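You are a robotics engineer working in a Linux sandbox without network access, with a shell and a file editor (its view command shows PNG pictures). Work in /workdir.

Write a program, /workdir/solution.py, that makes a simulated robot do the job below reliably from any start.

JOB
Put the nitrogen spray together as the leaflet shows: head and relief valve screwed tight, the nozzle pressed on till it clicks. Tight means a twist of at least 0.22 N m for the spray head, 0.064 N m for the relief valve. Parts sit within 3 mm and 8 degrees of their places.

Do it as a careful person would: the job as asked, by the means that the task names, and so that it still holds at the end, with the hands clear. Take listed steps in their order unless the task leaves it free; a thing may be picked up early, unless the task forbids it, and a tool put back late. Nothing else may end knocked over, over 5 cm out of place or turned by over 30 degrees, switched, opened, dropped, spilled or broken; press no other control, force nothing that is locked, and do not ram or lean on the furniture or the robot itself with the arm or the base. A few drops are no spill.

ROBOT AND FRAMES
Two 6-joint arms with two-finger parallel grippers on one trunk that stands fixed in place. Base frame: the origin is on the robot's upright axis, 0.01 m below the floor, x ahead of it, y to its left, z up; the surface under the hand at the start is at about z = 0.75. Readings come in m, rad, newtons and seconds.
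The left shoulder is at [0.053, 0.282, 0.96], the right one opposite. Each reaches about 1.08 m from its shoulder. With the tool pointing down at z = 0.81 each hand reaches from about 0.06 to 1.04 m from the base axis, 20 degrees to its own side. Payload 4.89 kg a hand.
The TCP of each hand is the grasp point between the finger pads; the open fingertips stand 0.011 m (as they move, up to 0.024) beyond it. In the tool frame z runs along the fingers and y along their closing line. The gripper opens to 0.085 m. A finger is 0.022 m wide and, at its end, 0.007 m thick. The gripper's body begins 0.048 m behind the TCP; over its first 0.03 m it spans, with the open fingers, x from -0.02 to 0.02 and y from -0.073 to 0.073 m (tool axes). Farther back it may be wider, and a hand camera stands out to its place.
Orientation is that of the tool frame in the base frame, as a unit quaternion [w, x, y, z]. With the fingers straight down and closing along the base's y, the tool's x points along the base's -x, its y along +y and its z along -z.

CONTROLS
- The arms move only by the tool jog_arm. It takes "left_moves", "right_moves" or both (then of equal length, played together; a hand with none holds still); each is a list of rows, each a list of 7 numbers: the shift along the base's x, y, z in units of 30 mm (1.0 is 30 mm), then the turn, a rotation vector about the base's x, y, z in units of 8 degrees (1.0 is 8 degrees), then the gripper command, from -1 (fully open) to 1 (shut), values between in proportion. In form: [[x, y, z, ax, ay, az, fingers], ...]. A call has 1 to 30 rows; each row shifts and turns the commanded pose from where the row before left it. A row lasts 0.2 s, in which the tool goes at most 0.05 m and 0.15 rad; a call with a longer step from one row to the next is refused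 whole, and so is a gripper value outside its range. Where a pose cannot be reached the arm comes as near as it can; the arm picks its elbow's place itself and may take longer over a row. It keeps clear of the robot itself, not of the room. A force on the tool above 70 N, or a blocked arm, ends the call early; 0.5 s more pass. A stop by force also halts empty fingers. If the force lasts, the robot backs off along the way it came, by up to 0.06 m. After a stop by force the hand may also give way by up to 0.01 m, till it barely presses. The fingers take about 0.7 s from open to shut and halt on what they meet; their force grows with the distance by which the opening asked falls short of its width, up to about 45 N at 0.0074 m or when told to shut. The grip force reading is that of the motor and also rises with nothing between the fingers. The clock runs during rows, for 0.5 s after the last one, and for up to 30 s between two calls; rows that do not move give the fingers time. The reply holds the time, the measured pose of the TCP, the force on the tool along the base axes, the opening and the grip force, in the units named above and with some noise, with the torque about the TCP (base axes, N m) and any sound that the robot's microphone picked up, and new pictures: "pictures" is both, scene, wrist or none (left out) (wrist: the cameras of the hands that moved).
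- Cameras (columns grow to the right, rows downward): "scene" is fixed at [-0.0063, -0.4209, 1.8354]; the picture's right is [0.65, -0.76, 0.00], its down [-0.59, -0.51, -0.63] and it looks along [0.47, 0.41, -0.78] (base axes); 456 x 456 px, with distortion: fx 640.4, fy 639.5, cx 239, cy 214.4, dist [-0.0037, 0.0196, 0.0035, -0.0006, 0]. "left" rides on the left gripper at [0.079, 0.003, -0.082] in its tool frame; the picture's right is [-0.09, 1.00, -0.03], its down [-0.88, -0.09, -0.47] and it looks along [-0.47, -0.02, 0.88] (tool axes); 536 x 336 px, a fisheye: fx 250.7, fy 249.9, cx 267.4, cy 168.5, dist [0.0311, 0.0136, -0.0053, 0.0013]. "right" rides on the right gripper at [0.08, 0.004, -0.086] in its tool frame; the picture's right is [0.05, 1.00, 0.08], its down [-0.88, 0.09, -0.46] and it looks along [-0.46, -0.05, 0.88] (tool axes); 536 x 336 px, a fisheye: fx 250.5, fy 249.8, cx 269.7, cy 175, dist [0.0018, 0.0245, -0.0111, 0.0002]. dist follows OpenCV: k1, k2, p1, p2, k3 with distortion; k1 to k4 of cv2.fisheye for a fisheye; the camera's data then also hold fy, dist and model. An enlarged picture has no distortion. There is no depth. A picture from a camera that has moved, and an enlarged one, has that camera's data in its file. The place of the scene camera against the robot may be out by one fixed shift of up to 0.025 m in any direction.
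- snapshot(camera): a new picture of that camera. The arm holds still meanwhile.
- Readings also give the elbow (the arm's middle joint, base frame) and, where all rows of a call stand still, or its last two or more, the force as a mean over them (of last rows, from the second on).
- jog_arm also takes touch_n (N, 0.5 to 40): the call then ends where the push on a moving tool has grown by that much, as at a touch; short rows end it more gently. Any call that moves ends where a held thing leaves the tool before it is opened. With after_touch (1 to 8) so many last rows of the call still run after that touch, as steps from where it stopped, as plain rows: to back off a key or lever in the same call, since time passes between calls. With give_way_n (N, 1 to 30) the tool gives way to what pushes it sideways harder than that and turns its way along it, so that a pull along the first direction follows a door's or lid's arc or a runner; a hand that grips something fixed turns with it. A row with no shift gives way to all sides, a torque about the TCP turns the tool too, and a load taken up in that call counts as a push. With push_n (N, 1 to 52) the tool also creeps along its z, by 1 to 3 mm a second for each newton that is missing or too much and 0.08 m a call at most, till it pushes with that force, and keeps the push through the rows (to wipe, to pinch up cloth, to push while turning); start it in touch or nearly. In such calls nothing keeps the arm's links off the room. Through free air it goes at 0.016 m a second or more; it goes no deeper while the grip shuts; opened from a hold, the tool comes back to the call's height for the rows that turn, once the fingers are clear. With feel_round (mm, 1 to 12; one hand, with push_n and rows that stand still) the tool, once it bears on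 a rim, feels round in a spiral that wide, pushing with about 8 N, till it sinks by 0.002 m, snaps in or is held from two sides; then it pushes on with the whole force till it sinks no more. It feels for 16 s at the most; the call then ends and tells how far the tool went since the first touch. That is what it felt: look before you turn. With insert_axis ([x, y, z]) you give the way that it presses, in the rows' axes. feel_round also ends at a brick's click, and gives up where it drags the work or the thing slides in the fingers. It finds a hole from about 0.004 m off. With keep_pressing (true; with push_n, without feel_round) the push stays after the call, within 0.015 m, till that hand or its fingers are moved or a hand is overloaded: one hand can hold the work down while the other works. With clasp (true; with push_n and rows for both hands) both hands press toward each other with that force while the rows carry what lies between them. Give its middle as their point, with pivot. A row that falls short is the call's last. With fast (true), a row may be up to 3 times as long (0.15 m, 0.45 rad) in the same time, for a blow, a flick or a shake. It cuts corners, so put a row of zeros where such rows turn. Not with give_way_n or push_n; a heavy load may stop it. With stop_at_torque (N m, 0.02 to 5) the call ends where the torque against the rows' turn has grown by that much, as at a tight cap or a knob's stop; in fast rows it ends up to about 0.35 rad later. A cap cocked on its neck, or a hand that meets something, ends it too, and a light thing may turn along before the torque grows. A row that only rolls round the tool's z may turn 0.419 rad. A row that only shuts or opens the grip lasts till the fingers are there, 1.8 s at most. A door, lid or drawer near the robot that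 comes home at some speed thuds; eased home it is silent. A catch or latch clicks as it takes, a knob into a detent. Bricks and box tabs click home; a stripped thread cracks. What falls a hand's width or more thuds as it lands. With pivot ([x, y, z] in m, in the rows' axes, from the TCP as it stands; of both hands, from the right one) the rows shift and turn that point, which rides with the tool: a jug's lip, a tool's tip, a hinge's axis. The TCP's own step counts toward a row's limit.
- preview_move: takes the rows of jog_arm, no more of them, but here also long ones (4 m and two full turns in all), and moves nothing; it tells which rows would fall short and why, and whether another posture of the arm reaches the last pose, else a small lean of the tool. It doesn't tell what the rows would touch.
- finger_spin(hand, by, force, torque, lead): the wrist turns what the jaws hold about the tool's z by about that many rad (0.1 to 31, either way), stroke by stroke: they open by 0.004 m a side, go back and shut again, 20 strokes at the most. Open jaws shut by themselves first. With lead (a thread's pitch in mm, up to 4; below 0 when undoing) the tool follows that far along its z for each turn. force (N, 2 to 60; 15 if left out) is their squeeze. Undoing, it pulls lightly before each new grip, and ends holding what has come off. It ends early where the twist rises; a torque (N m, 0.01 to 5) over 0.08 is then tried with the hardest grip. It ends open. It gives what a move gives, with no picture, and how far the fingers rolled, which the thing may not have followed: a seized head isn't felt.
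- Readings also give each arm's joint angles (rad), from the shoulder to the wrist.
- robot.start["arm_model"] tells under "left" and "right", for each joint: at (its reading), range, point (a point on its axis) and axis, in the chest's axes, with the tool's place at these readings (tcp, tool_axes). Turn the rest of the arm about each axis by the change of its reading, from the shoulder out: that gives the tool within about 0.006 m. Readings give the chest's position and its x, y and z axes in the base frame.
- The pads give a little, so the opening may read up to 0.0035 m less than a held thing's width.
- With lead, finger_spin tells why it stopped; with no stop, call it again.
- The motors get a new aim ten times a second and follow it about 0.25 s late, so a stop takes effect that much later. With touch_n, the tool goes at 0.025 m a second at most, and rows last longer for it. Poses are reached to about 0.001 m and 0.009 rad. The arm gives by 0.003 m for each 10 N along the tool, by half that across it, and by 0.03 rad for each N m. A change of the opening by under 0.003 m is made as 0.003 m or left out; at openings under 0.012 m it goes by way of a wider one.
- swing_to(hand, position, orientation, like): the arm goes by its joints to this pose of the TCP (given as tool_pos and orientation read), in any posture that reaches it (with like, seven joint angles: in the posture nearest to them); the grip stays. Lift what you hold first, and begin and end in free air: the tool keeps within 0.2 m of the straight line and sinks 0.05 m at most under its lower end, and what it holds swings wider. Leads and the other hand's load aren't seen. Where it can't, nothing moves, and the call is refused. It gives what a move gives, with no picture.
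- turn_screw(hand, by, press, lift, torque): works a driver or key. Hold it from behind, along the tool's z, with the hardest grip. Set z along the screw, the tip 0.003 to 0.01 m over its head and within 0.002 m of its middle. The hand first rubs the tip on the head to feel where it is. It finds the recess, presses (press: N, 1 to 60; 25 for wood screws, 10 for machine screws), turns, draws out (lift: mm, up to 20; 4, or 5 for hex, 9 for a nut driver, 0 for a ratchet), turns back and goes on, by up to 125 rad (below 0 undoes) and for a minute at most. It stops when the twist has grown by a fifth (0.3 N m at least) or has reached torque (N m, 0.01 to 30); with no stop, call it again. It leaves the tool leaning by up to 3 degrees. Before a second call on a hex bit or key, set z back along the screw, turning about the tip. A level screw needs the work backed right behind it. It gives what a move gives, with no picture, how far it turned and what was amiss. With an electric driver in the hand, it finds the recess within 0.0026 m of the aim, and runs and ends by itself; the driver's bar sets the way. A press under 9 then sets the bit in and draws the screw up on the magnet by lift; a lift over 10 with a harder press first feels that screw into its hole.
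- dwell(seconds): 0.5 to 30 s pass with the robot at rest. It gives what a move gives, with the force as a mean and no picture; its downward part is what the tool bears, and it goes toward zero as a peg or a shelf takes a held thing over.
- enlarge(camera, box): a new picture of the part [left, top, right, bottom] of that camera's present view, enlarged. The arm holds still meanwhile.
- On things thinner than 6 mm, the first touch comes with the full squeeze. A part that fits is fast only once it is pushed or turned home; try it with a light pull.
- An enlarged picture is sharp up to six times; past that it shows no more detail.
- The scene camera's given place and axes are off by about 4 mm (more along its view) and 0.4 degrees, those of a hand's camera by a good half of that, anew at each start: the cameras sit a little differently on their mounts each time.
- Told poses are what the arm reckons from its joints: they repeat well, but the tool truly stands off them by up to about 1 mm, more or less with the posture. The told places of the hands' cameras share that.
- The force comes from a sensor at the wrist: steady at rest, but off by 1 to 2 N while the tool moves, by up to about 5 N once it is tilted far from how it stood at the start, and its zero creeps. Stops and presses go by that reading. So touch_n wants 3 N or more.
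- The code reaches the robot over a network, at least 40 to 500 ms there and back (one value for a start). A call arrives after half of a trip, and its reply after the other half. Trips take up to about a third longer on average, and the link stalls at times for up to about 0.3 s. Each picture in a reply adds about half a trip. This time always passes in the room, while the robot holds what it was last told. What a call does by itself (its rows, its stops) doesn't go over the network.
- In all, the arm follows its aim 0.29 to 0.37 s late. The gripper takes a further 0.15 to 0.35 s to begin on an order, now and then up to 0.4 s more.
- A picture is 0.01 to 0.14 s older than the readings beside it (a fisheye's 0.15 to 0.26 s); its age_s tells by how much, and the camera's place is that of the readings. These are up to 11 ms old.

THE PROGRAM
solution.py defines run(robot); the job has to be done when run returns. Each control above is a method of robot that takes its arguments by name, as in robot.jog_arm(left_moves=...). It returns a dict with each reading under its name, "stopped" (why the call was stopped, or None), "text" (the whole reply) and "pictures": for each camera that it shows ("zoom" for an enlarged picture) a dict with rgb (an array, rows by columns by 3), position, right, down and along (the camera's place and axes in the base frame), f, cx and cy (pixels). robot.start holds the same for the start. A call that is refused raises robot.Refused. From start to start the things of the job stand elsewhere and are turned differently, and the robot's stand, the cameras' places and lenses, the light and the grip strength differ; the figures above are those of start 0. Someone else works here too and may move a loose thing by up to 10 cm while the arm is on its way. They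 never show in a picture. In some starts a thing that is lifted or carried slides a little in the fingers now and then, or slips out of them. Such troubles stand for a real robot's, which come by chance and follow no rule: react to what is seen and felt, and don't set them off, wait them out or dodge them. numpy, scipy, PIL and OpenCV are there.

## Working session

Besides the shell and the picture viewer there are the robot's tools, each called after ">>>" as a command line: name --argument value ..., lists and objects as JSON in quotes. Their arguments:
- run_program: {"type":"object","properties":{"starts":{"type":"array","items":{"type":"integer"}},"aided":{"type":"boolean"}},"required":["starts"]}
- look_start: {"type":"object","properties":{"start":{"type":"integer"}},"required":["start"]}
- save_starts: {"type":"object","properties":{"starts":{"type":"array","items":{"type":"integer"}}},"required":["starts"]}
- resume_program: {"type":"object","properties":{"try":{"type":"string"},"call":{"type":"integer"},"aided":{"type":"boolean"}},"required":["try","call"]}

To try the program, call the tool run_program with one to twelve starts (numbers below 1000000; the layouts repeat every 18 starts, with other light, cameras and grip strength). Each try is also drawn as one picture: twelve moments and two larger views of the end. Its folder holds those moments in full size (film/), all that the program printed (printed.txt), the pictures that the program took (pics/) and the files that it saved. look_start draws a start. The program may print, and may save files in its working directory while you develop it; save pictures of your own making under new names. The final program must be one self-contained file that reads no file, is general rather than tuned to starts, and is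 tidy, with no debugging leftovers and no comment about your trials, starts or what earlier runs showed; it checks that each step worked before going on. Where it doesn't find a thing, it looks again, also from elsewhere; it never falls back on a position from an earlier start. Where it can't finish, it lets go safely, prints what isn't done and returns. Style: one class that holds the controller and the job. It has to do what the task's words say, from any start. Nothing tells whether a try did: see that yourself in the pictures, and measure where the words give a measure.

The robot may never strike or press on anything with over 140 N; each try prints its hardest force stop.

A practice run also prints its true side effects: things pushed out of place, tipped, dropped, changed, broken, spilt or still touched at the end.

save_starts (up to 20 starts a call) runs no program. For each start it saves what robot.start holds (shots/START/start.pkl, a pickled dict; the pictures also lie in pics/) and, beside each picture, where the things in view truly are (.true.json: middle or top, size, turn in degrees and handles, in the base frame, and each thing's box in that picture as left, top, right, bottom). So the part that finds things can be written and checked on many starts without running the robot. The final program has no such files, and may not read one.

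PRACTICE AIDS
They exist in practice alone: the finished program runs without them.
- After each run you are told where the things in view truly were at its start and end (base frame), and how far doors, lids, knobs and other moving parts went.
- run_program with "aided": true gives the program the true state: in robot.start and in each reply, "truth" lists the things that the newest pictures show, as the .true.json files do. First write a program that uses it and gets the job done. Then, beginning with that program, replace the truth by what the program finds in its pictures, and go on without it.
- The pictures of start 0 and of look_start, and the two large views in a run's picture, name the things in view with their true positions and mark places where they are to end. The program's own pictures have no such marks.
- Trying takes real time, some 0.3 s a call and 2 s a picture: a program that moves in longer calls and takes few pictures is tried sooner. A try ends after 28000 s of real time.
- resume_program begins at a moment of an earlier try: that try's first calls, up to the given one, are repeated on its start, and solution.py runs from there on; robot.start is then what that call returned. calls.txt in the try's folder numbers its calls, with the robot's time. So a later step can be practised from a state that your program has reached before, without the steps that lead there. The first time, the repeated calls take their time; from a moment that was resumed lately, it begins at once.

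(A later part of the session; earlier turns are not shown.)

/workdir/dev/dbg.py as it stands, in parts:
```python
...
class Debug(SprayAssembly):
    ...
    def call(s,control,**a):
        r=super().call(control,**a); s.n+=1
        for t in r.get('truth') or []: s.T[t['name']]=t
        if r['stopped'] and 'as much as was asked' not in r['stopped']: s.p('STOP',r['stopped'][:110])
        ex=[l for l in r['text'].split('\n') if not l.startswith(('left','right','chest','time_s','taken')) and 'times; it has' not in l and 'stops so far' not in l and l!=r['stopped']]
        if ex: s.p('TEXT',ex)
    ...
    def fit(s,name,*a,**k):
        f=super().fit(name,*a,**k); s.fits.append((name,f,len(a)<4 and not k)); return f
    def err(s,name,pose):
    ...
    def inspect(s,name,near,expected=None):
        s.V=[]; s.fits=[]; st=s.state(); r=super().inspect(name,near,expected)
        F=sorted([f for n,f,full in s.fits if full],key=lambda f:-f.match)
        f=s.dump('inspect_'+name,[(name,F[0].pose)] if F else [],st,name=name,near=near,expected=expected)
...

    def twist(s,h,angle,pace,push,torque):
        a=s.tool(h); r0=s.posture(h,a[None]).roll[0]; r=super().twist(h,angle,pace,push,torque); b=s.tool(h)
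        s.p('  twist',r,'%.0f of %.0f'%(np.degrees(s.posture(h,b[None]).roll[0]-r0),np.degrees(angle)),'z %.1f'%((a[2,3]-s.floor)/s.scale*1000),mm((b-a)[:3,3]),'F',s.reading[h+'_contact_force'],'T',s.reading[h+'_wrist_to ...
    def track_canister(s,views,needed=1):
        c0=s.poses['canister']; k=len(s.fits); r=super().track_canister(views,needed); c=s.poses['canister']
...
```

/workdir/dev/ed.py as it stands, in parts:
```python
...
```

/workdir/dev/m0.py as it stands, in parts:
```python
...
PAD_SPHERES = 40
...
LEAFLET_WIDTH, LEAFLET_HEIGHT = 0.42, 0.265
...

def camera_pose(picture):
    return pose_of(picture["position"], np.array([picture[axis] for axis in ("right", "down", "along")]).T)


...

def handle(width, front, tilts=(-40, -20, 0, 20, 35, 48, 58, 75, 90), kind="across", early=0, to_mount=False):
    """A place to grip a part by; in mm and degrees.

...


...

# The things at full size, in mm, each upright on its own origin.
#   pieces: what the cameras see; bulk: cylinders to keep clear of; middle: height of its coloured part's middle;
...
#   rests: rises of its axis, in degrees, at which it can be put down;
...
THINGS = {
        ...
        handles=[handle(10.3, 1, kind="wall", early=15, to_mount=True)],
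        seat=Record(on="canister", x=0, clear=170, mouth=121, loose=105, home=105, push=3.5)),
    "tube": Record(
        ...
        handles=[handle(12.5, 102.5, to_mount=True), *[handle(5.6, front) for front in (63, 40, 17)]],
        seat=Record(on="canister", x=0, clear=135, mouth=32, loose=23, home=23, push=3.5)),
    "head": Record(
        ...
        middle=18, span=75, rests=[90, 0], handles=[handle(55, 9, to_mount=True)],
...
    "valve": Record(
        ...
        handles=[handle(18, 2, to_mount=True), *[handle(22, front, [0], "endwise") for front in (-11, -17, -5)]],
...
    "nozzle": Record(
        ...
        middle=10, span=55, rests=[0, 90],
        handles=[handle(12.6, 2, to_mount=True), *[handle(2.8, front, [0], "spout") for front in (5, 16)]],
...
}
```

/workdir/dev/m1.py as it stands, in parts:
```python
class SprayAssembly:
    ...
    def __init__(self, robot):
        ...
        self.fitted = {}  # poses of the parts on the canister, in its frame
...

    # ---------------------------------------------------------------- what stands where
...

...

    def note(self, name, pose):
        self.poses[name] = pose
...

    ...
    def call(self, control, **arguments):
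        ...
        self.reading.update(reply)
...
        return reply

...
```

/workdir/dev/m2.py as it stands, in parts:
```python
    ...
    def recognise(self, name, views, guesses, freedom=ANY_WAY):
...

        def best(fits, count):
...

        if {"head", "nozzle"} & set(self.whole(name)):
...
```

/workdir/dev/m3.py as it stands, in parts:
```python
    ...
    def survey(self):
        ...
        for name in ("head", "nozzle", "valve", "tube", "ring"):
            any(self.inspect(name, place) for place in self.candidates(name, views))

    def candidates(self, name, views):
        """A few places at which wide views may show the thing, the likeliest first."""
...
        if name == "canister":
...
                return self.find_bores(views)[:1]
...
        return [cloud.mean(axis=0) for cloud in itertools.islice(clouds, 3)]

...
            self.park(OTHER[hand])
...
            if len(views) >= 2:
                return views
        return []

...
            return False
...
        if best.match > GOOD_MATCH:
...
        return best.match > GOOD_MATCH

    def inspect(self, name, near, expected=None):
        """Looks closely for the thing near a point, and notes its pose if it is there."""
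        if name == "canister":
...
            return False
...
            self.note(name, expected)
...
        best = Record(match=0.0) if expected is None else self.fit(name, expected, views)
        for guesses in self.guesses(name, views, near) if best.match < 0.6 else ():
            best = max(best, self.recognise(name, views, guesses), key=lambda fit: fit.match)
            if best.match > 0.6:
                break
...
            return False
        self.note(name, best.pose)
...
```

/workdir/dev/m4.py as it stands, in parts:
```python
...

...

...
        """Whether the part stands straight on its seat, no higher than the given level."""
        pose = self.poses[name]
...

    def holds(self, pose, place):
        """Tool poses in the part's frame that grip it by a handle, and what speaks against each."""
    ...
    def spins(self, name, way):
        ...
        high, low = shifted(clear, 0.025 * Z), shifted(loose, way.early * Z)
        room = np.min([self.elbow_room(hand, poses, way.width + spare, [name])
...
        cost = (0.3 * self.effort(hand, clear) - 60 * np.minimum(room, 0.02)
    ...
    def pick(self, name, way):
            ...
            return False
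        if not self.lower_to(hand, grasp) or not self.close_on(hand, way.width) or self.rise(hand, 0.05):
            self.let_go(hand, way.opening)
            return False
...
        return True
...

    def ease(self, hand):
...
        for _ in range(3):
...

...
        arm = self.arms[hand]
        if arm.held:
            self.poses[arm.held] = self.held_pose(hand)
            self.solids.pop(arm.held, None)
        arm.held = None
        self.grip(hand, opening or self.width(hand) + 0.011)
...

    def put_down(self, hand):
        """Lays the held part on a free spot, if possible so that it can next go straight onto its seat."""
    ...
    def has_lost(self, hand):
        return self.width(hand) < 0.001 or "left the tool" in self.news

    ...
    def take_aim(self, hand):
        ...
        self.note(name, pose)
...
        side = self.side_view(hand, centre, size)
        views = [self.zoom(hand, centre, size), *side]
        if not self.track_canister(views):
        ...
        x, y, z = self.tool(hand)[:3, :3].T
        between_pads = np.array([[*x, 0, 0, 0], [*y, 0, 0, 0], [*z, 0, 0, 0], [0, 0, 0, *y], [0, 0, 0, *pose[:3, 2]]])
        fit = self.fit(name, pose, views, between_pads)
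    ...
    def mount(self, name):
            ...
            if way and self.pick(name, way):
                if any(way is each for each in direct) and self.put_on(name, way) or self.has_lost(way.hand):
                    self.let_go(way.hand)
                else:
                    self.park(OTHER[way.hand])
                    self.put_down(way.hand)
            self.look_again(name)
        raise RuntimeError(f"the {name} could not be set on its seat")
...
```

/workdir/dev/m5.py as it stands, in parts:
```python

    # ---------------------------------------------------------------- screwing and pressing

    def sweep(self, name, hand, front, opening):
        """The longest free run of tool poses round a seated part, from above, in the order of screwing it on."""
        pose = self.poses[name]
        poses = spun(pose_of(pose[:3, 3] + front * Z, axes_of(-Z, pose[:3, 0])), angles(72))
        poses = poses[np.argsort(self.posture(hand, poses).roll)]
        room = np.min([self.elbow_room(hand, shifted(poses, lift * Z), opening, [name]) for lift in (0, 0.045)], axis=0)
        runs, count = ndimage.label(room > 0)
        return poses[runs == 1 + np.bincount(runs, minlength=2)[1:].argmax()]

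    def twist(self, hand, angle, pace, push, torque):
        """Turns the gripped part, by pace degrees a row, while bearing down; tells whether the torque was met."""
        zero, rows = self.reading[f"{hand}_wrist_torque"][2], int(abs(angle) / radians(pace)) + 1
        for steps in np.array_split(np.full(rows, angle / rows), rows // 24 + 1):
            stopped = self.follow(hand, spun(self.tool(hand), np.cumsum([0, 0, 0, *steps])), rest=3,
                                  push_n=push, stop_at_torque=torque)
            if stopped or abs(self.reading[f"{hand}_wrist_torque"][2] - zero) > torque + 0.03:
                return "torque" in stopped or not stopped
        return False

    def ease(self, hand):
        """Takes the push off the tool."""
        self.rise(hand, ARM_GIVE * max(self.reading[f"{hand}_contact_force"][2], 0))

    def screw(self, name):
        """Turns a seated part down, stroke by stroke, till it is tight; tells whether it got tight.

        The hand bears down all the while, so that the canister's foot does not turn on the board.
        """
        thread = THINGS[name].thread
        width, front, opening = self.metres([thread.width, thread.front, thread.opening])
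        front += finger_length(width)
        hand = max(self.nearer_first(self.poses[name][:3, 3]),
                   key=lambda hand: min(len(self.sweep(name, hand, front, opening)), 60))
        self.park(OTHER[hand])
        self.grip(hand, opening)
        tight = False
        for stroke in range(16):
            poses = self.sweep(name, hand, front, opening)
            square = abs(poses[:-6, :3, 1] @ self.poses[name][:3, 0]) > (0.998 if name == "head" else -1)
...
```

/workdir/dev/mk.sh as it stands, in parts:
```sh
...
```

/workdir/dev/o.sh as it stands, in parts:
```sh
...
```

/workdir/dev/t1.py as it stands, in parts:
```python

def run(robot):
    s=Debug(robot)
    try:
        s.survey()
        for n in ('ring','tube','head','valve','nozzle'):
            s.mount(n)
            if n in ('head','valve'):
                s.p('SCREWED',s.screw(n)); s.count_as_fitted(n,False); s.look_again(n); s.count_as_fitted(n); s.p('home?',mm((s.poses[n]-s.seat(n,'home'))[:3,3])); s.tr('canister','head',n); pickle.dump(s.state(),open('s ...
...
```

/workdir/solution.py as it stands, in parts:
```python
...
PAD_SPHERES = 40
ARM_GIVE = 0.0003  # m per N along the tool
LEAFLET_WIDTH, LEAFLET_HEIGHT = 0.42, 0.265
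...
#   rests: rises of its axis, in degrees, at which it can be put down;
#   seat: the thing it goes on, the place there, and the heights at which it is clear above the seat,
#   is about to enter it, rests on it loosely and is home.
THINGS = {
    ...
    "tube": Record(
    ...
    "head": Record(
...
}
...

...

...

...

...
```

```bash
cd /workdir/dev && mkdir -p bak1 && cp m*.py dbg.py bak1/ && python3 - <<'E'
from ed import *
# constants and seats
sub('m0','ARM_GIVE = 0.0003  # m per N along the tool','ARM_GIVE = 0.00055  # m by which the aim has to lead the tool for each N of push')
sub('m0','''#   seat: the thing it goes on, the place there, and the heights at which it is clear above the seat,
#   is about to enter it, rests on it loosely and is home.''','''#   seat: the thing it goes on, the place there, the heights at which it is clear above the seat, is about to
#   enter it, sits on it loosely and is home, and the push (N) with which it is set on;
#   crown: how it is gripped from above on its seat: width, height of the fingertips, opening;
#   thread: pitch, and push (N) and torque (N m) for running it down and for tightening it.''')
sub('m0','seat=Record(on="canister", x=0, clear=133, mouth=121, loose=105, home=105)','seat=Record(on="canister", x=0, clear=170, mouth=121, loose=105, home=105, push=3.5)')
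sub('m0','mouth=32, loose=23, home=23)','mouth=32, loose=23, home=23, push=3.5)')
sub('m0','''        thread=Record(pitch=2.5, width=54, front=34, opening=90, push=15, drag=0.1, final_push=38, final_torque=0.31),
        seat=Record(on="canister", x=0, clear=150, mouth=124, loose=115.4, home=110)),''','''        seat=Record(on="canister", x=0, clear=150, mouth=124, loose=116.6, home=111.3, push=3.5),
        crown=(55, 34, 90), thread=Record(pitch=2.5, push=15, torque=0.1, final_push=45, final_torque=0.29)),''')
sub('m0','''        thread=Record(pitch=1, width=18, front=6, opening=27, push=8, drag=0.06, final_push=16, final_torque=0.1),
        seat=Record(on="head", x=-18, clear=65, mouth=54.3, loose=51.8, home=45.5)),''','''        seat=Record(on="head", x=-18, clear=65, mouth=54.3, loose=49, home=45.7, push=3.5),
        crown=(18, 6, 27), thread=Record(pitch=1, push=8, torque=0.06, final_push=20, final_torque=0.105)),''')
sub('m0','''seat=Record(on="head", x=18, clear=66, mouth=55.1, loose=50, home=45.5)),''','''seat=Record(on="head", x=18, clear=66, mouth=55.3, loose=52.3, home=45.7, push=14),
        crown=(2.8, 22.8, 20)),''')
# news
sub('m1','''        self.sounds = ""
''','''        self.news = ""  # sounds and stops since the last part was picked up
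''')
sub('m1','''        self.sounds += "".join(line for line in reply["text"].splitlines() if line.startswith("heard"))
''','''        sounds = [line for line in reply["text"].splitlines() if line.startswith("heard")]
        self.news += "".join(sounds) + (reply["stopped"] or "")
''')
sub('m1','''    def note(self, name, pose):''','''    def focus(self, name, pose):
        """The middle of what shows of a thing: of an upright tube, only its top does."""
        return placed(pose, self.metres(102 * Z)) if name == "tube" and pose[2, 2] > 0.85 else self.middle(name, pose)

    def note(self, name, pose):''')
# recognise: nothing under the floor
sub('m2','''        def best(fits, count):
            return sorted(fits, key=lambda fit: -fit.match)[:count]
''','''        body = self.scale * np.vstack([each.points for each in self.shapes[name]])

        def best(fits, count):
            return sorted(fits, key=lambda fit: (self.height(placed(fit.pose, body)).min() < -0.005, -fit.match))[:count]
''')
sub('m2','"""The best fit that any of the rough poses leads to."""','"""The best fit, not sunk into the table, that any of the rough poses leads to."""')
redef('m3','candidates','''
    def candidates(self, name, views):
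        """A few places at which wide views may show the thing, the likeliest first."""
        mark, level = name, self.floor
        if name == "canister":
            if not self.fitted:
                return self.find_bores(views)[:1]
            mark = "head" if "head" in self.fitted else "ring"
            level = self.poses[mark][2, 3]
        low, high, step = (0.008, 0.04, 0.004) if mark == "head" else (-0.008, 0.07, 0.0025)
        clouds = self.clouds(views, THINGS[mark].pieces[0].tint, np.array([0.2, -0.75, level + low]),
                             np.array([1.15, 0.75, level + high]), step,
                             0.014 if mark == "nozzle" else self.metres(0.7 * THINGS[mark].span), self.whole(name))
        return [cloud.mean(axis=0) for cloud in itertools.islice(clouds, 3)]
''')
redef('m3','inspect','''
    def close_views(self, name, point, margin):
        """Views round a point, by the first hand that gets two or more; wider than the thing by margin mm."""
        for hand in self.nearer_first(point):
            self.park(OTHER[hand])
            views = self.look_round(hand, point, self.metres(1.3 * THINGS[name].span + margin), self.whole(name))
            if len(views) >= 2:
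                return views
        return []

    def inspect_canister(self, near):
        """Looks closely for the canister's top near a point, and notes its pose if it is there."""
        views, pose = self.close_views("canister", near, 60), self.poses["canister"]
        if not views:
            return False
        pose = self.fit("canister", shifted(pose, (near - pose[:3, 3]) * (1 - Z)), views, SLIDE, (9, 7, 5, 3)).pose
        best = self.recognise("canister", views, [pose], SLIDE_AND_TURN if "head" in self.fitted else SLIDE)
        if best.match > GOOD_MATCH:
            self.note("canister", best.pose)
        return best.match > GOOD_MATCH

    def inspect(self, name, near, expected=None):
        """Looks closely for the thing near a point, and notes its pose if it is there."""
        if name == "canister":
            return self.inspect_canister(near)
        views, tracked = self.close_views(name, near, 60 if expected is None else 30), []
        if not views:
            return False
        if expected is not None and self.is_at_seat(name, expected):
            self.note(name, expected)
            tracked = self.track_canister(views, 2)
            views = tracked or views
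        best = Record(match=0.0) if expected is None else self.fit(name, expected, views)
        for guesses in self.guesses(name, views, near) if best.match < 0.6 else ():
            best = max(best, self.recognise(name, views, guesses), key=lambda fit: fit.match)
            if best.match > 0.6:
                break
        if best.match < GOOD_MATCH:
            return False
        self.note(name, best.pose)
        if self.is_seated(name, aside=0.003 if tracked else 0.04):
            upright = pose_of(axes=axes_of(Z, best.pose[:3, 0]))
            upright = shifted(upright, self.focus(name, best.pose) - self.focus(name, upright))
            self.note(name, self.fit(name, upright, views, UPRIGHT, (1, 0, 0)).pose)
            if not tracked:
                off = (self.poses[name] - self.seat(name, "loose"))[:3, 3]
                self.note("canister", shifted(self.poses["canister"], off * (1 - Z)))
        return True
''')
redef('m4','is_seated','''
    def is_at_seat(self, name, pose):
        return norm((pose - self.seat(name, "loose"))[:3, 3]) < 0.02

    def is_seated(self, name, level="loose", aside=0.003):
        """Whether the part stands straight on its seat, no higher than the given level."""
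        pose = self.poses[name]
        off = self.focus(name, pose) - self.focus(name, self.seat(name, level))
        return norm(off[:2]) < aside and -0.011 < off[2] < 0.002 and pose[2, 2] > np.cos(radians(7))
''')
sub('m4','''        room = np.min([self.elbow_room(hand, poses, way.width + spare, [name])
                       for poses, spare in ((high, 0), (low, 0), (low, 0.011))], axis=0)''','''        room = np.min([self.elbow_room(hand, poses, way.width + spare, [name])
                       for poses, spare in ((high, 0), (low, 0), (low, 0.011), (low @ DRAWN_BACK, 0.011))], axis=0)''')
sub('m0','''def camera_pose(picture):''','''def camera_pose(picture):''')
sub('m0','''# The things at full size''','''DRAWN_BACK = pose_of(-0.04 * Z)

# The things at full size''')
sub('m4','''        if not self.lower_to(hand, grasp) or not self.close_on(hand, way.width) or self.rise(hand, 0.05):
            self.let_go(hand, way.opening)
            return False
        arm.held, arm.hold = name, way.hold''','''        if not self.lower_to(hand, grasp) or not self.close_on(hand, way.width) or self.rise(hand, 0.05):
            self.let_go(hand, way.opening)
            return False
        arm.held, arm.hold, self.news = name, way.hold, ""''')
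redef('m4','let_go','''
    def ease(self, hand):
        """Takes the push off a tool that points down."""
        for _ in range(3):
            push = self.reading[f"{hand}_contact_force"][2]
            if push > 4:
                self.rise(hand, ARM_GIVE * (push - 1), step=0.006)

    def let_go(self, hand, opening=None, backwards=False):
        """Opens the fingers and takes them clear, upwards or back along themselves."""
        arm = self.arms[hand]
        if arm.held:
            self.poses[arm.held] = self.held_pose(hand)
            self.solids.pop(arm.held, None)
        arm.held = None
        self.grip(hand, opening or self.width(hand) + 0.011)
        self.move(hand, self.tool(hand) @ DRAWN_BACK if backwards else shifted(self.tool(hand), 0.04 * Z), step=0.012)
''')
sub('m4','''"left the tool" in (self.reading["stopped"] or "")''','''"left the tool" in self.news''')
sub('m4','''        low, high = self.seat(name, "clear")[:3, 3] - 0.03 * Z, self.middle(name, pose)
        centre, size = (low + 2 * high) / 3 if name == "tube" else pose[:3, 3], self.metres(THINGS[name].span + 60)
        side = self.side_view(hand, centre, size)
        if name == "ring":
            del self.solids[name]
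''','''        low = max(self.seat(name, "mouth")[2, 3], self.seat("ring", "mouth")[2, 3]) - 0.02
        high = (self.spheres(name, pose) @ [0, 0, 1, 1]).max()
        centre, size = np.array([*pose[:2, 3], (low + high) / 2]), max(high - low, 0.06) + 0.03
        side = self.side_view(hand, centre, size)
''')
sub('m4','[0, 0, 0, *y]])','[0, 0, 0, *y], [0, 0, 0, *pose[:3, 2]]])')
E
grep -n "solids.pop\|in self.solids" m*.py
```

```text
m1.py:70:        for name, cylinders in self.solids.items():
m4.py:131:            self.solids.pop(arm.held, None)
m4.py:254:            if name not in self.solids:
m4.py:282:            self.solids.pop(name, None)
```

```bash
cd /workdir/dev && python3 - <<'E'
from ed import *
sub('m4','''        if arm.held:
            self.poses[arm.held] = self.held_pose(hand)
            self.solids.pop(arm.held, None)
''','''        if arm.held:
            self.note(arm.held, self.held_pose(hand))
            if self.has_lost(hand):
                del self.solids[arm.held]
''')
redef('m4','put_on','''
    def insert(self, name, way, spin, offsets):
        """Lowers the held part onto its seat, trying each sideways offset; tells whether it went in."""
        hand, push = way.hand, THINGS[name].seat.push
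        clear, mouth, loose = (spun(self.seat(name, level), spin) @ way.hold for level in ("clear", "mouth", "loose"))
        end = shifted(loose, way.early * Z)
        self.move(hand, clear, step=0.006)
        if self.move(hand, shifted(mouth, 0.003 * Z), step=0.005, touch_n=5):
            return False
        for off in offsets:
            self.settle(hand, shifted(mouth, 0.0025 * Z + off), 0.0004)
            self.rise(hand, (end - self.tool(hand))[2, 3] - 0.002 - ARM_GIVE * push, step=0.0012, touch_n=push)
            if (self.tool(hand) - end)[2, 3] < min(0.5 * (mouth - loose)[2, 3], 0.004) or self.has_lost(hand):
                return True
            self.ease(hand)
            self.rise(hand, (mouth - self.tool(hand))[2, 3] + 0.0025)
        return False

    def put_on(self, name, way):
        """Carries the held part to its seat and sets it on; tells whether it went in."""
        hand, spin = way.hand, None
        for attempt in range(5):
            spins = self.spins(name, way)
            if spin not in spins:
                self.park(OTHER[hand])
                spin = next((spin for spin in spins[:9:3] if not self.has_lost(hand) and self.travel(
                    hand, shifted(spun(self.seat(name, "clear"), spin) @ way.hold, 0.02 * Z))), None)
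            if spin is None or self.move(hand, spun(self.seat(name, "clear"), spin) @ way.hold, step=0.008, rest=3):
                return False
            missing, way.hold = self.take_aim(hand), self.arms[hand].hold
            if missing == name or self.has_lost(hand):
                return False
            if missing:
                self.rise(hand, 0.04)
                self.find_canister_again()
                spin = None
            offsets = [0 * Z, *0.001 * heading(angles(4) + attempt)][:5 if attempt else 1]
            if spin in self.spins(name, way) and self.insert(name, way, spin, offsets):
                return True
        self.rise(hand, (self.seat(name, "clear") - self.held_pose(hand))[2, 3] + 0.02)
        return False
''')
sub('m4','''                if any(way is each for each in direct) and self.put_on(name, way) or self.has_lost(way.hand):
                    self.let_go(way.hand)
                else:
                    self.park(OTHER[way.hand])
                    self.put_down(way.hand)
''','''                if any(way is each for each in direct) and self.put_on(name, way):
                    self.ease(way.hand)
                    self.let_go(way.hand, backwards=True)
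                else:
                    self.put_down(way.hand)
''')
redef('m4','look_again','''
    def find_canister_again(self):
        top = self.poses["head"][:3, 3] + 0.02 * Z if "head" in self.fitted else self.seat("ring", "mouth")[:3, 3]
        if not self.inspect_canister(top):
            self.search("canister")

    def look_again(self, name):
        """Looks for a part where it was last, and forgets its place if it is not there."""
        pose, canister = self.poses[name], self.poses["canister"]
        found = self.inspect(name, self.focus(name, pose), pose)
        if not found and self.is_at_seat(name, pose):
            self.count_as_fitted(name)
            views = self.overview(pose[:3, 3])
            moved = [place for place in self.candidates("canister", views) if norm((place - canister[:3, 3])[:2]) > 0.02]
            found = any(self.inspect_canister(place) for place in moved)
            self.count_as_fitted(name, False)
            found = found and self.inspect(name, self.focus(name, self.poses[name]), self.poses[name])
        if not found:
            self.solids.pop(name, None)
''')
E
sed -n '/def put_down/,/def has_lost/p' m4.py | tail -16
```

```text
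            free = np.min([self.elbow_room(hand, shifted(poses @ arm.hold, lift * Z), self.width(hand) + 0.012, [name])
                           for lift in (0.002, 0.05)], axis=0) > 0
            cost = (rank + norm((poses - self.tool(hand))[:, :2, 3]) / 2 + norm((poses - board)[:, :2, 3])
                    - 3 * np.minimum(room, 0.07) + self.random.uniform(0, 0.1, len(poses)))
            choices += zip(cost[free], poses[free])
        poses = [pose for _, pose in sorted(choices, key=lambda choice: choice[0])]
        handy = (pose for pose in poses[:60] if any(self.direct(name, self.grasps(name, pose))))
        for pose in itertools.chain(itertools.islice(handy, 3), poses[:5]):
            if self.travel(hand, shifted(pose @ arm.hold, 0.03 * Z)):
                self.rise(hand, -0.036, step=0.002, touch_n=4)
                break
            if self.has_lost(hand):
                break
        self.let_go(hand)

    def has_lost(self, hand):
```

```bash
cd /workdir/dev && python3 - <<'E'
from ed import *
redef('m4','ease','''
    def load(self, hand, count=1):
        """The push from below and the torque about the vertical on the resting tool, as means of some readings."""
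        readings = []
        while len(readings) < count:
            if readings:
                self.follow(hand, [])
            readings.append([self.reading[f"{hand}_{kind}"][2] for kind in ("contact_force", "wrist_torque")])
        push, torque = np.mean(readings, axis=0)
        return Record(push=push, torque=torque)

    def ease(self, hand, free):
        """Takes the push off the tool; free is its load in free air."""
        for _ in range(3):
            push = self.load(hand).push - free.push
            if push > 4:
                self.rise(hand, ARM_GIVE * (push - 2), step=0.006, rest=2)
''')
sub('m4','''            self.rise(hand, (end - self.tool(hand))[2, 3] - 0.002 - ARM_GIVE * push, step=0.0012, touch_n=push)
            if (self.tool(hand) - end)[2, 3] < min(0.5 * (mouth - loose)[2, 3], 0.004) or self.has_lost(hand):
                return True
            self.ease(hand)
''','''            free = self.load(hand)
            self.rise(hand, (end - self.tool(hand))[2, 3] - 0.002 - ARM_GIVE * push, step=0.0012, touch_n=push)
            short = (self.tool(hand) - end)[2, 3]
            self.ease(hand, free)
            if short < min(0.5 * (mouth - loose)[2, 3], 0.004) or self.has_lost(hand):
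                return True
''')
sub('m4','''                    self.ease(way.hand)
''','')
redef('m4','put_down','''
    def resting_places(self, hand):
        """Poses on free spots in which the held part can be laid down, the best first."""
        arm, board = self.arms[hand], self.poses["board"]
        name, spots = arm.held, placed(board, grid([-0.2, -0.18, 0], [0.21, 0.19, 0.01], 0.06).reshape(-1, 3))
        body, choices = self.spheres(name, np.eye(4)), []
        for rank, rise in enumerate(radians(THINGS[name].rests)):
            across = heading(angles(12) + pi / 2)
            axes = axes_of(np.cos(rise) * heading(angles(12)) + np.sin(rise) * Z, np.array([across, -across]))
            poses = pose_of(spots[:, None, None], axes).reshape(-1, 4, 4)
            poses = spun(poses, pi / 2 - bearing(arm.hold[:3] @ [0.01, 0, 1, 0]))
            poses = shifted(poses, poses[:, :3, 3] - self.middle(name, poses))
            points = placed(poses, body[:, :3])
            drop = self.height(points * (1 - Z) + self.floor * Z)
            poses = shifted(poses, (self.floor - drop - points[..., 2] + body[:, 3]).max(axis=1)[:, None] * Z)
            room = (self.gap(placed(poses, body[:, :3]), [name]) - body[:, 3]).min(axis=1)
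            poses, room = (each[(room > 0.02) & (np.ptp(drop, axis=1) < 0.001)] for each in (poses, room))
            free = np.min([self.elbow_room(hand, shifted(poses @ arm.hold, lift * Z), self.width(hand) + 0.012, [name])
                           for lift in (0.002, 0.05)], axis=0) > 0
            cost = (rank + norm((poses - self.tool(hand))[:, :2, 3]) / 2 + norm((poses - board)[:, :2, 3])
                    - 3 * np.minimum(room, 0.07) + self.random.uniform(0, 0.1, len(poses)))
            choices += zip(cost[free], poses[free])
        return [pose for _, pose in sorted(choices, key=lambda choice: choice[0])]

    def put_down(self, hand):
        """Lays the held part down, if possible so that it can next go straight onto its seat."""
        name, poses = self.arms[hand].held, []
        if not self.has_lost(hand):
            self.park(OTHER[hand])
            poses = self.resting_places(hand)
        handy = (pose for pose in poses[:60] if any(self.direct(name, self.grasps(name, pose))))
        for pose in itertools.chain(itertools.islice(handy, 3), poses[:40:4]):
            if self.travel(hand, shifted(pose @ self.arms[hand].hold, 0.03 * Z)) or self.has_lost(hand):
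                break
        if not self.has_lost(hand):
            body = self.spheres(name, self.held_pose(hand))
            self.rise(hand, (body[:, 3] - self.height(body[:, :3])).max() - 0.006, step=0.002, touch_n=4)
        self.let_go(hand)
''')
open('m5.py','w').write('''
    # ---------------------------------------------------------------- screwing and pressing

    def crown(self, name):
        """Tool pose that grips a seated part from above, and the openings at which it holds and clears it."""
        width, front, opening = self.metres(THINGS[name].crown)
        pose = self.poses[name]
        return pose_of(pose[:3, 3] + (front + finger_length(width)) * Z, axes_of(-Z, pose[:3, 0])), width, opening

    def strokes(self, name, hand, count, first=0.0):
        """Count grips evenly round a seated part, and how far each can be turned back and on; both 0 if it is barred."""
        pose, _, opening = self.crown(name)
        poses = spun(pose, first + angles(72))
        order = np.argsort(self.posture(hand, poses).roll)
        room = np.min([self.elbow_room(hand, shifted(poses[order], lift * Z), opening, [name]) for lift in (0, 0.045)], 0)
        barred = np.flatnonzero(np.pad(room <= 0, 1, constant_values=True)) - 1
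        places = np.argsort(order)[::72 // count]
        back = places - barred[np.searchsorted(barred, places, "right") - 1] - 1
        on = barred[np.searchsorted(barred, places)] - places - 1
        return poses[::72 // count], *radians(5) * np.maximum([back, on], 0)

    def take_hold(self, name, hand, pose, readings=1):
        """Grips a seated part from above; gives the tool's load just before, or None if it did not get the part."""
        _, width, opening = self.crown(name)
        hold = inv(self.poses[name]) @ pose
        if norm((self.tool(hand) - pose)[:3, 3]) < 0.006:
            there = not self.move(hand, pose, rest=4)
        else:
            self.park(OTHER[hand])
            self.grip(hand, opening)
            there = self.travel(hand, shifted(pose, 0.04 * Z), rest=5)
        if (there and self.track_canister([self.zoom(hand, self.poses[name][:3, 3], 0.1)])
                and self.lower_to(hand, self.poses[name] @ hold)):
            free = self.load(hand, readings)
            if self.close_on(hand, width):
                return free
        return None

    def turn_with(self, name, hand, before):
        """Notes that a seated part has turned with the tool since that stood at the given pose."""
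        turn = np.diff(self.posture(hand, np.array([before, self.tool(hand)])).roll)[0]
        pitch = self.metres(THINGS[name].thread.pitch) if name != "nozzle" else 0
        sunk = min(pitch * turn / (2 * pi), (self.poses[name] - self.seat(name, "home"))[2, 3])
        self.note(name, shifted(spun(self.poses[name], -turn), -sunk * Z))
        self.count_as_fitted(name)

    def run_down(self, hand, thread, angle, free):
        """Turns the gripped part briskly; tells whether it met resistance."""
        rows = int(angle / radians(5)) + 1
        for steps in np.array_split(np.full(rows, angle / rows), rows // 24 + 1):
            stopped = self.follow(hand, spun(self.tool(hand), np.cumsum([0, 0, 0, *steps])), rest=3,
                                  push_n=thread.push, stop_at_torque=thread.torque)
            if stopped or self.load(hand).torque - free.torque > thread.torque + 0.03:
                return True
        return False

    def tighten(self, hand, thread, angle, free):
        """Turns the gripped part in small steps till it bears the final torque at rest; gives the torque it bears."""
        self.follow(hand, [], rest=6, push_n=thread.final_push)
        for _ in range(int(angle / thread.step)):
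            if all(self.load(hand, count).torque - free.torque > thread.final_torque for count in (1, 5)):
                return np.inf
            self.follow(hand, [spun(self.tool(hand), thread.step)], push_n=thread.final_push)
        return self.load(hand, 3).torque - free.torque

    def screw(self, name):
        """Turns a seated part down, stroke by stroke, till it is tight; tells whether it got tight.

        The hand bears down all the while, so that the canister's foot does not turn on the board.
        """
        thread, grips = THINGS[name].thread, (2, pi / 2) if name == "head" else (72,)
        hand = max(self.nearer_first(self.poses[name][:3, 3]), key=lambda hand: min(self.strokes(name, hand, 72)[2].max(), 5))
        torque = 0
        for _ in range(16):
            poses, _, room = self.strokes(name, hand, *grips)
            if room.max() < radians(20):
                raise RuntimeError(f"there is no room to turn the {name}")
            snug = torque > thread.torque / 2
            free = self.take_hold(name, hand, poses[room.argmax()], 6 if snug else 1)
            if not free:
                break
            before = self.tool(hand)
            if snug:
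                torque = self.tighten(hand, thread, min(room.max(), 15 * thread.step), free)
            else:
                torque = thread.torque * self.run_down(hand, thread, room.max(), free)
            self.turn_with(name, hand, before)
            self.ease(hand, free)
            self.grip(hand, self.crown(name)[2])
            if torque > thread.final_torque:
                break
        self.let_go(hand, self.crown(name)[2])
        return torque > thread.final_torque

    def press(self, name):
        """Turns the seated nozzle to point away from the valve and presses it on; tells whether it clicked."""
        wanted = wrap(bearing(self.poses[name][:3, 0]) - bearing(self.seat(name, "home")[:3, 0]))
        choices = [(abs(turn - wanted) + 0.2 * rank + 0.02 * self.effort(hand, [pose])[0], hand, pose, turn)
                   for rank, hand in enumerate(self.nearer_first(self.poses[name][:3, 3]))
                   for pose, back, on in zip(*self.strokes(name, hand, 2)) if back + on
                   for turn in [np.clip(wanted, -back, on)]]
        if not choices:
            raise RuntimeError(f"there is no room to press the {name} on")
        _, hand, pose, turn = min(choices, key=lambda choice: choice[0])
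        free = self.take_hold(name, hand, pose)
        if free:
            before = self.tool(hand)
            self.move(hand, spun(before, turn), step=0.012, push_n=8)
            self.turn_with(name, hand, before)
            for push in (20, 35, 52):
                self.follow(hand, [], rest=8, push_n=push)
                if "snap" in self.news:
                    break
            self.note(name, shifted(self.poses[name], (self.tool(hand) - before)[2, 3] * Z))
            self.ease(hand, free)
        self.let_go(hand, self.crown(name)[2])
        return "snap" in self.news

    # ---------------------------------------------------------------- the job

    def is_home(self, name):
        turn = turn_between(self.poses[name], self.seat(name, "home"))[2] if name == "nozzle" else 0
        return name in self.solids and self.is_seated(name, "home") and abs(turn) < radians(4)

    def fit_part(self, name):
        """Sets a part on its seat, fastens it if it has to be, and sees that it is home."""
        fasten = {"head": self.screw, "valve": self.screw, "nozzle": self.press}.get(name)
        for _ in range(4):
            self.mount(name)
            if not fasten:
                return
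            fast = fasten(name)
            self.count_as_fitted(name, False)
            self.look_again(name)
            if fast and self.is_home(name):
                self.count_as_fitted(name)
                return
        raise RuntimeError(f"the {name} did not go home")

    def clear_hands(self):
        for hand in HANDS:
            if self.arms[hand].held:
                self.put_down(hand)
            elif self.arms[hand].opening == 0:
                self.let_go(hand)
        for hand in HANDS:
            self.park(hand) or self.rise(hand, 0.1, touch_n=8)

    def assemble(self):
        to_do = ["ring", "tube", "head", "valve", "nozzle"]
        try:
            self.survey()
            while to_do:
                self.fit_part(to_do[0])
                print(f"The {to_do.pop(0)} is in place.")
        except (RuntimeError, self.robot.Refused) as trouble:
            print(f"Stopped, as {trouble}. Not done: {', '.join(to_do)}.")
        self.clear_hands()
''')
sub('m0','final_push=45, final_torque=0.29)','final_push=45, final_torque=0.29, step=radians(1))')
sub('m0','final_push=20, final_torque=0.105)','final_push=20, final_torque=0.105, step=radians(2))')
open('m9.py','w').write('''

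def run(robot):
    SprayAssembly(robot).assemble()
''')
s=open('dbg.py').read()
a=s.index("    def twist(s"); b=s.index("    def track_canister(s")
s=s[:a]+'''    def run_down(s,h,thread,angle,free):
        a=s.tool(h); r0=s.posture(h,a[None]).roll[0]; r=super().run_down(h,thread,angle,free); b=s.tool(h)
        s.p('  run',h,r,'%.0f of %.0f'%(np.degrees(s.posture(h,b[None]).roll[0]-r0),np.degrees(angle)),'z %.1f'%((a[2,3]-s.floor)/s.scale*1000),mm((b-a)[:3,3]),'F',s.reading[h+'_contact_force'],'T',s.reading[h+'_wrist_torque'],'w',s.width(h)); return r
    def tighten(s,h,thread,angle,free):
        s.trace=[]; s.th=h; s.t0=s.tool(h); r=super().tighten(h,thread,angle,free); T=s.trace; s.trace=None
        s.p('  tighten',r,'zero %.3f'%free.torque,' '.join('%.1f:%.0f'%(a,100*(t-free.torque)) for a,t in T),'F',s.reading[h+'_contact_force'],mm((s.tool(h)-s.t0)[:3,3])); return r
    trace=None
    def is_home(s,n):
        r=super().is_home(n); s.p('HOME',n,r,mm((s.poses[n]-s.seat(n,'home'))[:3,3]),'%.1f'%np.degrees(turn_between(s.poses[n],s.seat(n,'home'))[2])); s.tr('canister','head',n) if n!='head' else s.tr('canister',n); return r
    def fit_part(s,n):
        super().fit_part(n); s.p('DONE',n); pickle.dump(s.state(),open('state_%d.pkl'%s.n,'wb'))
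    def press(s,n):
        s.p('press: off %.0f'%np.degrees(turn_between(s.poses[n],s.seat(n,'home'))[2])); r=super().press(n); s.p('pressed',r); return r
'''+s[b:]
s=s.replace("        for t in r.get('truth') or []: s.T[t['name']]=t\n","        for t in r.get('truth') or []: s.T[t['name']]=t\n        if s.trace is not None: s.trace.append((-np.degrees(turn_between(s.t0,s.tool(s.th))[2]),r[s.th+'_wrist_torque'][2]))\n")
s=s.replace("'as much as was asked' not in r['stopped']","'as much as was asked' not in r['stopped'] and 'torque grew' not in r['stopped']")
s=s.replace("s.fits.append((name,f,len(a)<4 and not k))","s.fits.append((name,f,len(a)<4 and not k))")
s=s.replace("F=sorted([f for n,f,full in s.fits if full],key=lambda f:-f.match)","F=sorted([f for n,f,full in s.fits if full and n==name],key=lambda f:-f.match)")
open('dbg.py','w').write(s)
open('t1.py','w').write('''
def run(robot):
    s=Debug(robot)
    try: s.assemble()
    except Exception: s.p(traceback.format_exc(limit=-2)); print(traceback.format_exc(limit=-2))
    s.p('END cpu %.0f'%time.process_time())
''')
E
./mk.sh < t1.py; ls ../runs/026_start4 | grep nozzle | head; python3 -c "
import pickle; d=pickle.load(open('/workdir/dev/pose_true.pkl','rb')); print(type(d)); k=list(d)[:3] if isinstance(d,dict) else 0; print(k); print(d[k[0]] if k else d[0])" | head -40
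```

```text
03_inspect_nozzle.jpg
03_inspect_nozzle.pkl
45_inspect_nozzle.jpg
45_inspect_nozzle.pkl
46_inspect_nozzle.jpg
46_inspect_nozzle.pkl
47_inspect_nozzle.jpg
47_inspect_nozzle.pkl
48_inspect_nozzle.jpg
48_inspect_nozzle.pkl
<class 'dict'>
[(1, 'ring'), (1, 'tube'), (1, 'head')]
(array([[ 9.99030934e-01, -4.38123132e-02, -4.20394281e-03,
         6.10242079e-01],
       [ 4.38129043e-02,  9.99039752e-01,  4.85682410e-05,
         1.46432773e-01],
       [ 4.19777810e-03, -2.32708119e-04,  9.99991162e-01,
         7.48312574e-01],
       [ 0.00000000e+00,  0.00000000e+00,  0.00000000e+00,
         1.00000000e+00]]), 0.8805682217101124)
```

```bash
cd /workdir && ls runs/*/*inspect_ring.pkl | sed 's/runs.//' | tr '\n' ' '; echo; cat shots/4/pics/000_scene.true.json 2>/dev/null | head -c 900; ls shots/4 shots/4/pics; python3 -c "
import pickle; d=pickle.load(open('/workdir/dev/pose_true.pkl','rb')); print(sorted(d))"
```

```text
022_start0/06_inspect_ring.pkl 022_start0/09_inspect_ring.pkl 022_start0/11_inspect_ring.pkl 022_start0/14_inspect_ring.pkl 022_start0/16_inspect_ring.pkl 022_start0/19_inspect_ring.pkl 022_start0/21_inspect_ring.pkl 022_start0/24_inspect_ring.pkl 022_start0/26_inspect_ring.pkl 022_start0/29_inspect_ring.pkl 022_start0/31_inspect_ring.pkl 022_start0/34_inspect_ring.pkl 022_start0/36_inspect_ring.pkl 022_start0/39_inspect_ring.pkl 022_start0/41_inspect_ring.pkl 022_start0/44_inspect_ring.pkl 022_start0/46_inspect_ring.pkl 022_start0/49_inspect_ring.pkl 022_start0/51_inspect_ring.pkl 022_start0/54_inspect_ring.pkl 022_start0/56_inspect_ring.pkl 022_start0/59_inspect_ring.pkl 022_start0/61_inspect_ring.pkl 022_start0/64_inspect_ring.pkl 022_start2/06_inspect_ring.pkl 022_start2/09_inspect_ring.pkl 022_start2/11_inspect_ring.pkl 022_start2/14_inspect_ring.pkl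 022_start2/16_inspect_ring.pkl 022_start2/19_inspect_ring.pkl 022_start2/21_inspect_ring.pkl 022_start2/24_inspect_ring.pkl 022_start2/26_inspect_ring.pkl 022_start2/29_inspect_ring.pkl 022_start2/31_inspect_ring.pkl 022_start2/34_inspect_ring.pkl 022_start2/36_inspect_ring.pkl 022_start2/39_inspect_ring.pkl 022_start2/41_inspect_ring.pkl 022_start2/44_inspect_ring.pkl 022_start2/46_inspect_ring.pkl 022_start2/49_inspect_ring.pkl 022_start2/51_inspect_ring.pkl 022_start2/54_inspect_ring.pkl 022_start2/56_inspect_ring.pkl 022_start2/59_inspect_ring.pkl 022_start2/61_inspect_ring.pkl 022_start2/64_inspect_ring.pkl 024_start0/06_inspect_ring.pkl 024_start0/08_inspect_ring.pkl 024_start0/10_inspect_ring.pkl 024_start0/12_inspect_ring.pkl 024_start0/14_inspect_ring.pkl 024_start2/06_inspect_ring.pkl 024_start2/09_inspect_ring.pkl 024_start2/11_inspect_ring.pkl 024_start2/14_inspect_ring.pkl 026_start0/06_inspect_ring.pkl 026_start0/09_inspect_ring.pkl 026_start3/06_inspect_ring.pkl 026_start3/09_inspect_ring.pkl 026_start4/06_inspect_ring.pkl 026_start4/09_inspect_ring.pkl 
{"time_s": 0.0, "things": [{"name": "sealing ring", "centre": [0.82, -0.159, 0.755], "size": [0.051, 0.051, 0.005], "yaw": 95.0, "tilt": 0, "foot_top_z": [0.753, 0.757], "box": [192, 356, 217, 377]}, {"name": "dip tube", "centre": [0.636, 0.037, 0.754], "size": [0.028, 0.028, 0.107], "yaw": 18.0, "tilt": 83, "foot_top_z": [0.734, 0.775], "box": [182, 263, 201, 290]}, {"name": "spray head", "centre": [0.666, 0.147, 0.771], "size": [0.052, 0.062, 0.052], "yaw": 159.0, "tilt": 0, "foot_top_z": [0.745, 0.797], "box": [218, 238, 242, 264]}, {"name": "relief valve", "centre": [0.866, 0.072, 0.746], "size": [0.017, 0.017, 0.02], "yaw": 170.0, "tilt": 92, "foot_top_z": [0.737, 0.755], "box": [278, 305, 288, 316]},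 {"name": "spray nozzle", "centre": [0.78, -0.109, 0.749], "size": [0.04, 0.012, 0.044], "yaw": 30.0, "tilt": 90, "foot_top_z": [0.741, 0.758], "box": [195, 333, 212, 353]}, {"name": "nshots/4:
pics
start.pkl

shots/4/pics:
000_left.json
000_left.png
000_left.true.json
000_right.json
000_right.png
000_right.true.json
000_scene.json
000_scene.png
000_scene.true.json
[(1, 'head'), (1, 'nozzle'), (1, 'ring'), (1, 'tube'), (1, 'valve'), (2, 'head'), (2, 'nozzle'), (2, 'ring'), (2, 'tube'), (2, 'valve'), (3, 'head'), (3, 'nozzle'), (3, 'ring'), (3, 'tube'), (3, 'valve'), (6, 'head'), (6, 'nozzle'), (6, 'ring'), (6, 'tube'), (6, 'valve'), (8, 'head'), (8, 'nozzle'), (8, 'ring'), (8, 'tube'), (8, 'valve'), (9, 'head'), (9, 'nozzle'), (9, 'ring'), (9, 'tube'), (9, 'valve'), (10, 'head'), (10, 'nozzle'), (10, 'ring'), (10, 'tube'), (10, 'valve'), (11, 'head'), (11, 'nozzle'), (11, 'ring'), (11, 'tube'), (11, 'valve'), (12, 'head'), (12, 'nozzle'), (12, 'ring'), (12, 'tube'), (12, 'valve'), (14, 'head'), (14, 'nozzle'), (14, 'ring'), (14, 'tube'), (14, 'valve'), (15, 'head'), (15, 'nozzle'), (15, 'ring'), (15, 'tube'), (15, 'valve'), (17, 'head'), (17, 'nozzle'), (17, 'ring'), (17, 'tube'), (17, 'valve')]
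```

```bash
cd /workdir/dev && python3 - <<'E'
from ed import *
sub('m0','tilts=(-40, -20, 0, 20, 35, 48, 58, 75, 90)','tilts=(-40, -25, -12, 0, 12, 24, 35, 48, 58, 75, 90)')
sub('m0','handle(2.8, front, [0], "spout") for front in (5, 16)','handle(2.8, front, [0], "spout") for front in (2, 9, 16)')
redef('m4','holds','''
    def holds(self, pose, place, opening, leans):
        """Tool poses in the part's frame that grip it by a handle, and what speaks against each."""
        width, front, aside = self.metres([place.width, place.front, RING_WALL * (place.kind == "wall")])
        frame = np.eye(4)
        if place.kind == "endwise":
            frame = pose_of(width / 2 * Z, axes_of(heading(bearing(pose[2, :3]) + pi / 2), Z))
        elif place.kind == "spout":
            frame = pose_of(self.metres(SPOUT_ROOT), axes_of(SPOUT_AXIS, Z))
        pose = pose @ frame
        lying, tilts = place.kind != "wall" and abs(pose[2, 2]) < 0.85, place.tilts
        if not lying:
            leans, tilts = range(0, 360, 15), [90] if place.kind == "wall" else [90, 70] if pose[2, 2] > 0 else [-45]
        lean, tilt, flip = np.array(list(itertools.product(radians(leans), radians(tilts), (1, -1)))).T
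        side, cos, sin = heading(bearing(pose[2, :3]) + lean), np.cos(tilt)[:, None], np.sin(tilt)[:, None]
        along = -sin * Z - cos * side
        tip = (front + HALF_FINGER * cos) * Z + HALF_FINGER * (abs(sin) - 1) * side + aside * np.cross(Z, side)
        holds = pose_of(tip - finger_length(width) * along, axes_of(along, flip[:, None] * (sin * side - cos * Z)))
        if not lying:
            return frame @ holds, 0.5 * (pi / 2 - tilt) + 0.5 * (flip < 0)
        pads = hand_spheres(opening)[:PAD_SPHERES]
        short = np.maximum(0.001 - (self.height(placed(pose @ holds, pads[:, :3])) - pads[:, 3]).min(axis=1), 0)
        short /= side @ pose[2, :3]
        costs = 0.5 * abs(tilt - pi / 4) + 0.5 * (flip < 0) + abs(lean) + 100 * short
        deep_enough = short < HALF_FINGER - min(0.002, width / 3)
        return frame @ shifted(holds, short[:, None] * side)[deep_enough], costs[deep_enough]
''')
redef('m4','grasps','''
    def grasps(self, name, pose, variety=0.0, leans=(0,), least=0.0):
        """Ways to grip the part where it is, with at least so much room to spare, the best first.

        variety shuffles the order, and leans are those of the fingers round a lying part, in degrees.
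        """
        known, ways = self.poses[name], []
        self.note(name, pose)
        for (rank, place), spare in itertools.product(enumerate(THINGS[name].handles), (0.018, 0.008)):
            width, early = self.metres([place.width, place.early])
            holds, costs = self.holds(pose, place, width + spare, leans)
            poses, ignore = pose @ holds, [name] if place.kind == "wall" else []
            for hand in HANDS if len(holds) else ():
                room = np.min([self.elbow_room(hand, shifted(poses, lift * Z), width + gap, ignore)
                               for lift, gap in ((0, 0.002), *itertools.product((0, 0.015, 0.03, 0.05), [spare + 0.003]))], 0)
                cost = (costs + rank + (spare < 0.01) + 0.15 * self.effort(hand, poses) - 40 * np.minimum(room, 0.012)
                        - np.minimum(self.posture(hand, poses).slack, 0.5) + self.random.uniform(0, variety, len(poses)))
                ways += [Record(hand=hand, hold=holds[k], width=width, opening=width + spare, early=early,
                                to_mount=place.to_mount, cost=cost[k] - 1000 * min(room[k], 0))
                         for k in np.flatnonzero(room > least)]
        self.note(name, known)
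        return sorted(ways, key=lambda way: way.cost)
''')
E
./o.sh <<'E'
s,V,d=load('026_start4/47')
import time
def show(W): return len(W),[(w.hand,round(w.width*1000),round(w.opening*1000),round(float(np.degrees(np.arcsin(-w.hold[2,2])))),round(w.cost,2)) for w in W[:4]]
p=s.poses['nozzle']; t=time.time()
print(show(s.grasps('nozzle',p)),time.time()-t); t=time.time()
L=(-30,-20,-10,0,10,20,30)
print(show(s.grasps('nozzle',p,leans=L)),time.time()-t)
print(show(s.grasps('nozzle',p,leans=L,least=-.003)))
rng=np.random.default_rng(1)
for name in ('nozzle','valve'):
    p0=s.poses['nozzle'] if name=='nozzle' else pose_of([0,0,s.floor+.0085],axes_of(X,Z)); keep=s.poses[name]; res=[]
    while len(res)<80:
        c=placed(s.poses['board'],rng.uniform([-.2,-.08,0],[.12,.08,0])); R=turned(rng.uniform(0,7)*Z)
        q=pose_of([*c[:2],p0[2,3]],R@p0[:3,:3]); b=s.spheres(name,q)
        if (s.gap(b[:,:3],[name,'nozzle'])-b[:,3]).min()<.001: continue
        r=0 if s.grasps(name,q) else 1 if s.grasps(name,q,leans=L) else 2 if s.grasps(name,q,leans=L,least=-.003) else 3
        res.append((r,norm((s.middle(name,q)-s.poses['canister'][:3,3])[:2])))
    res=np.array(res); print(name,np.bincount(res[:,0].astype(int)),res[res[:,0]==3,1].round(3))
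E
```

```text
(0, []) 0.04681253433227539
(0, []) 0.09531688690185547
(8, [('left', 12, 30, -12, np.float64(2.26)), ('right', 12, 30, -12, np.float64(2.33)), ('right', 12, 30, -12, np.float64(2.71)), ('left', 12, 30, -12, np.float64(3.0))])
nozzle [61  8  4  7] [0.1   0.156 0.056 0.119 0.122 0.153 0.098]
valve [56 12  3  9] [0.043 0.083 0.051 0.146 0.065 0.159 0.054 0.124 0.158]
```

```bash
cd /workdir/dev && python3 - <<'E'
from ed import *
sub('m4','''            ways = self.grasps(name, self.poses[name], 0.25 * attempt)
''','''            ways = self.grasps(name, self.poses[name], 0.25 * attempt)
            if len(ways) < 4 or attempt > 3:
                ways = self.grasps(name, self.poses[name], 0.25 * attempt, range(-40, 41, 10), -0.003)
''')
sub('m1','''        spare = np.where(pad, 4 * (gap + 0.001), np.minimum(gap, height) - np.where(radii > 0.01, 0.01, 0.002))
        return np.where((body.slack > 0.06) & (height.min(axis=1) > 0), spare.min(axis=1), -1)''','''        spare = np.where(pad, 4 * (gap + 0.001), np.minimum(gap, height) - np.where(radii > 0.01, 0.008, 0.0025))
        return np.where((body.slack > 0.06) & (height.min(axis=1) > 0), spare.min(axis=1), -1)''')
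sub('m4','''[name])[0] < -0.003:''','''[name])[0] < -0.004:''')
E
./mk.sh < t1.py; cd ..; sed -i 's/for attempt in range(12):/for attempt in range(6):/' solution.py; python3 -m py_compile solution.py
```

```text
(no output)
```

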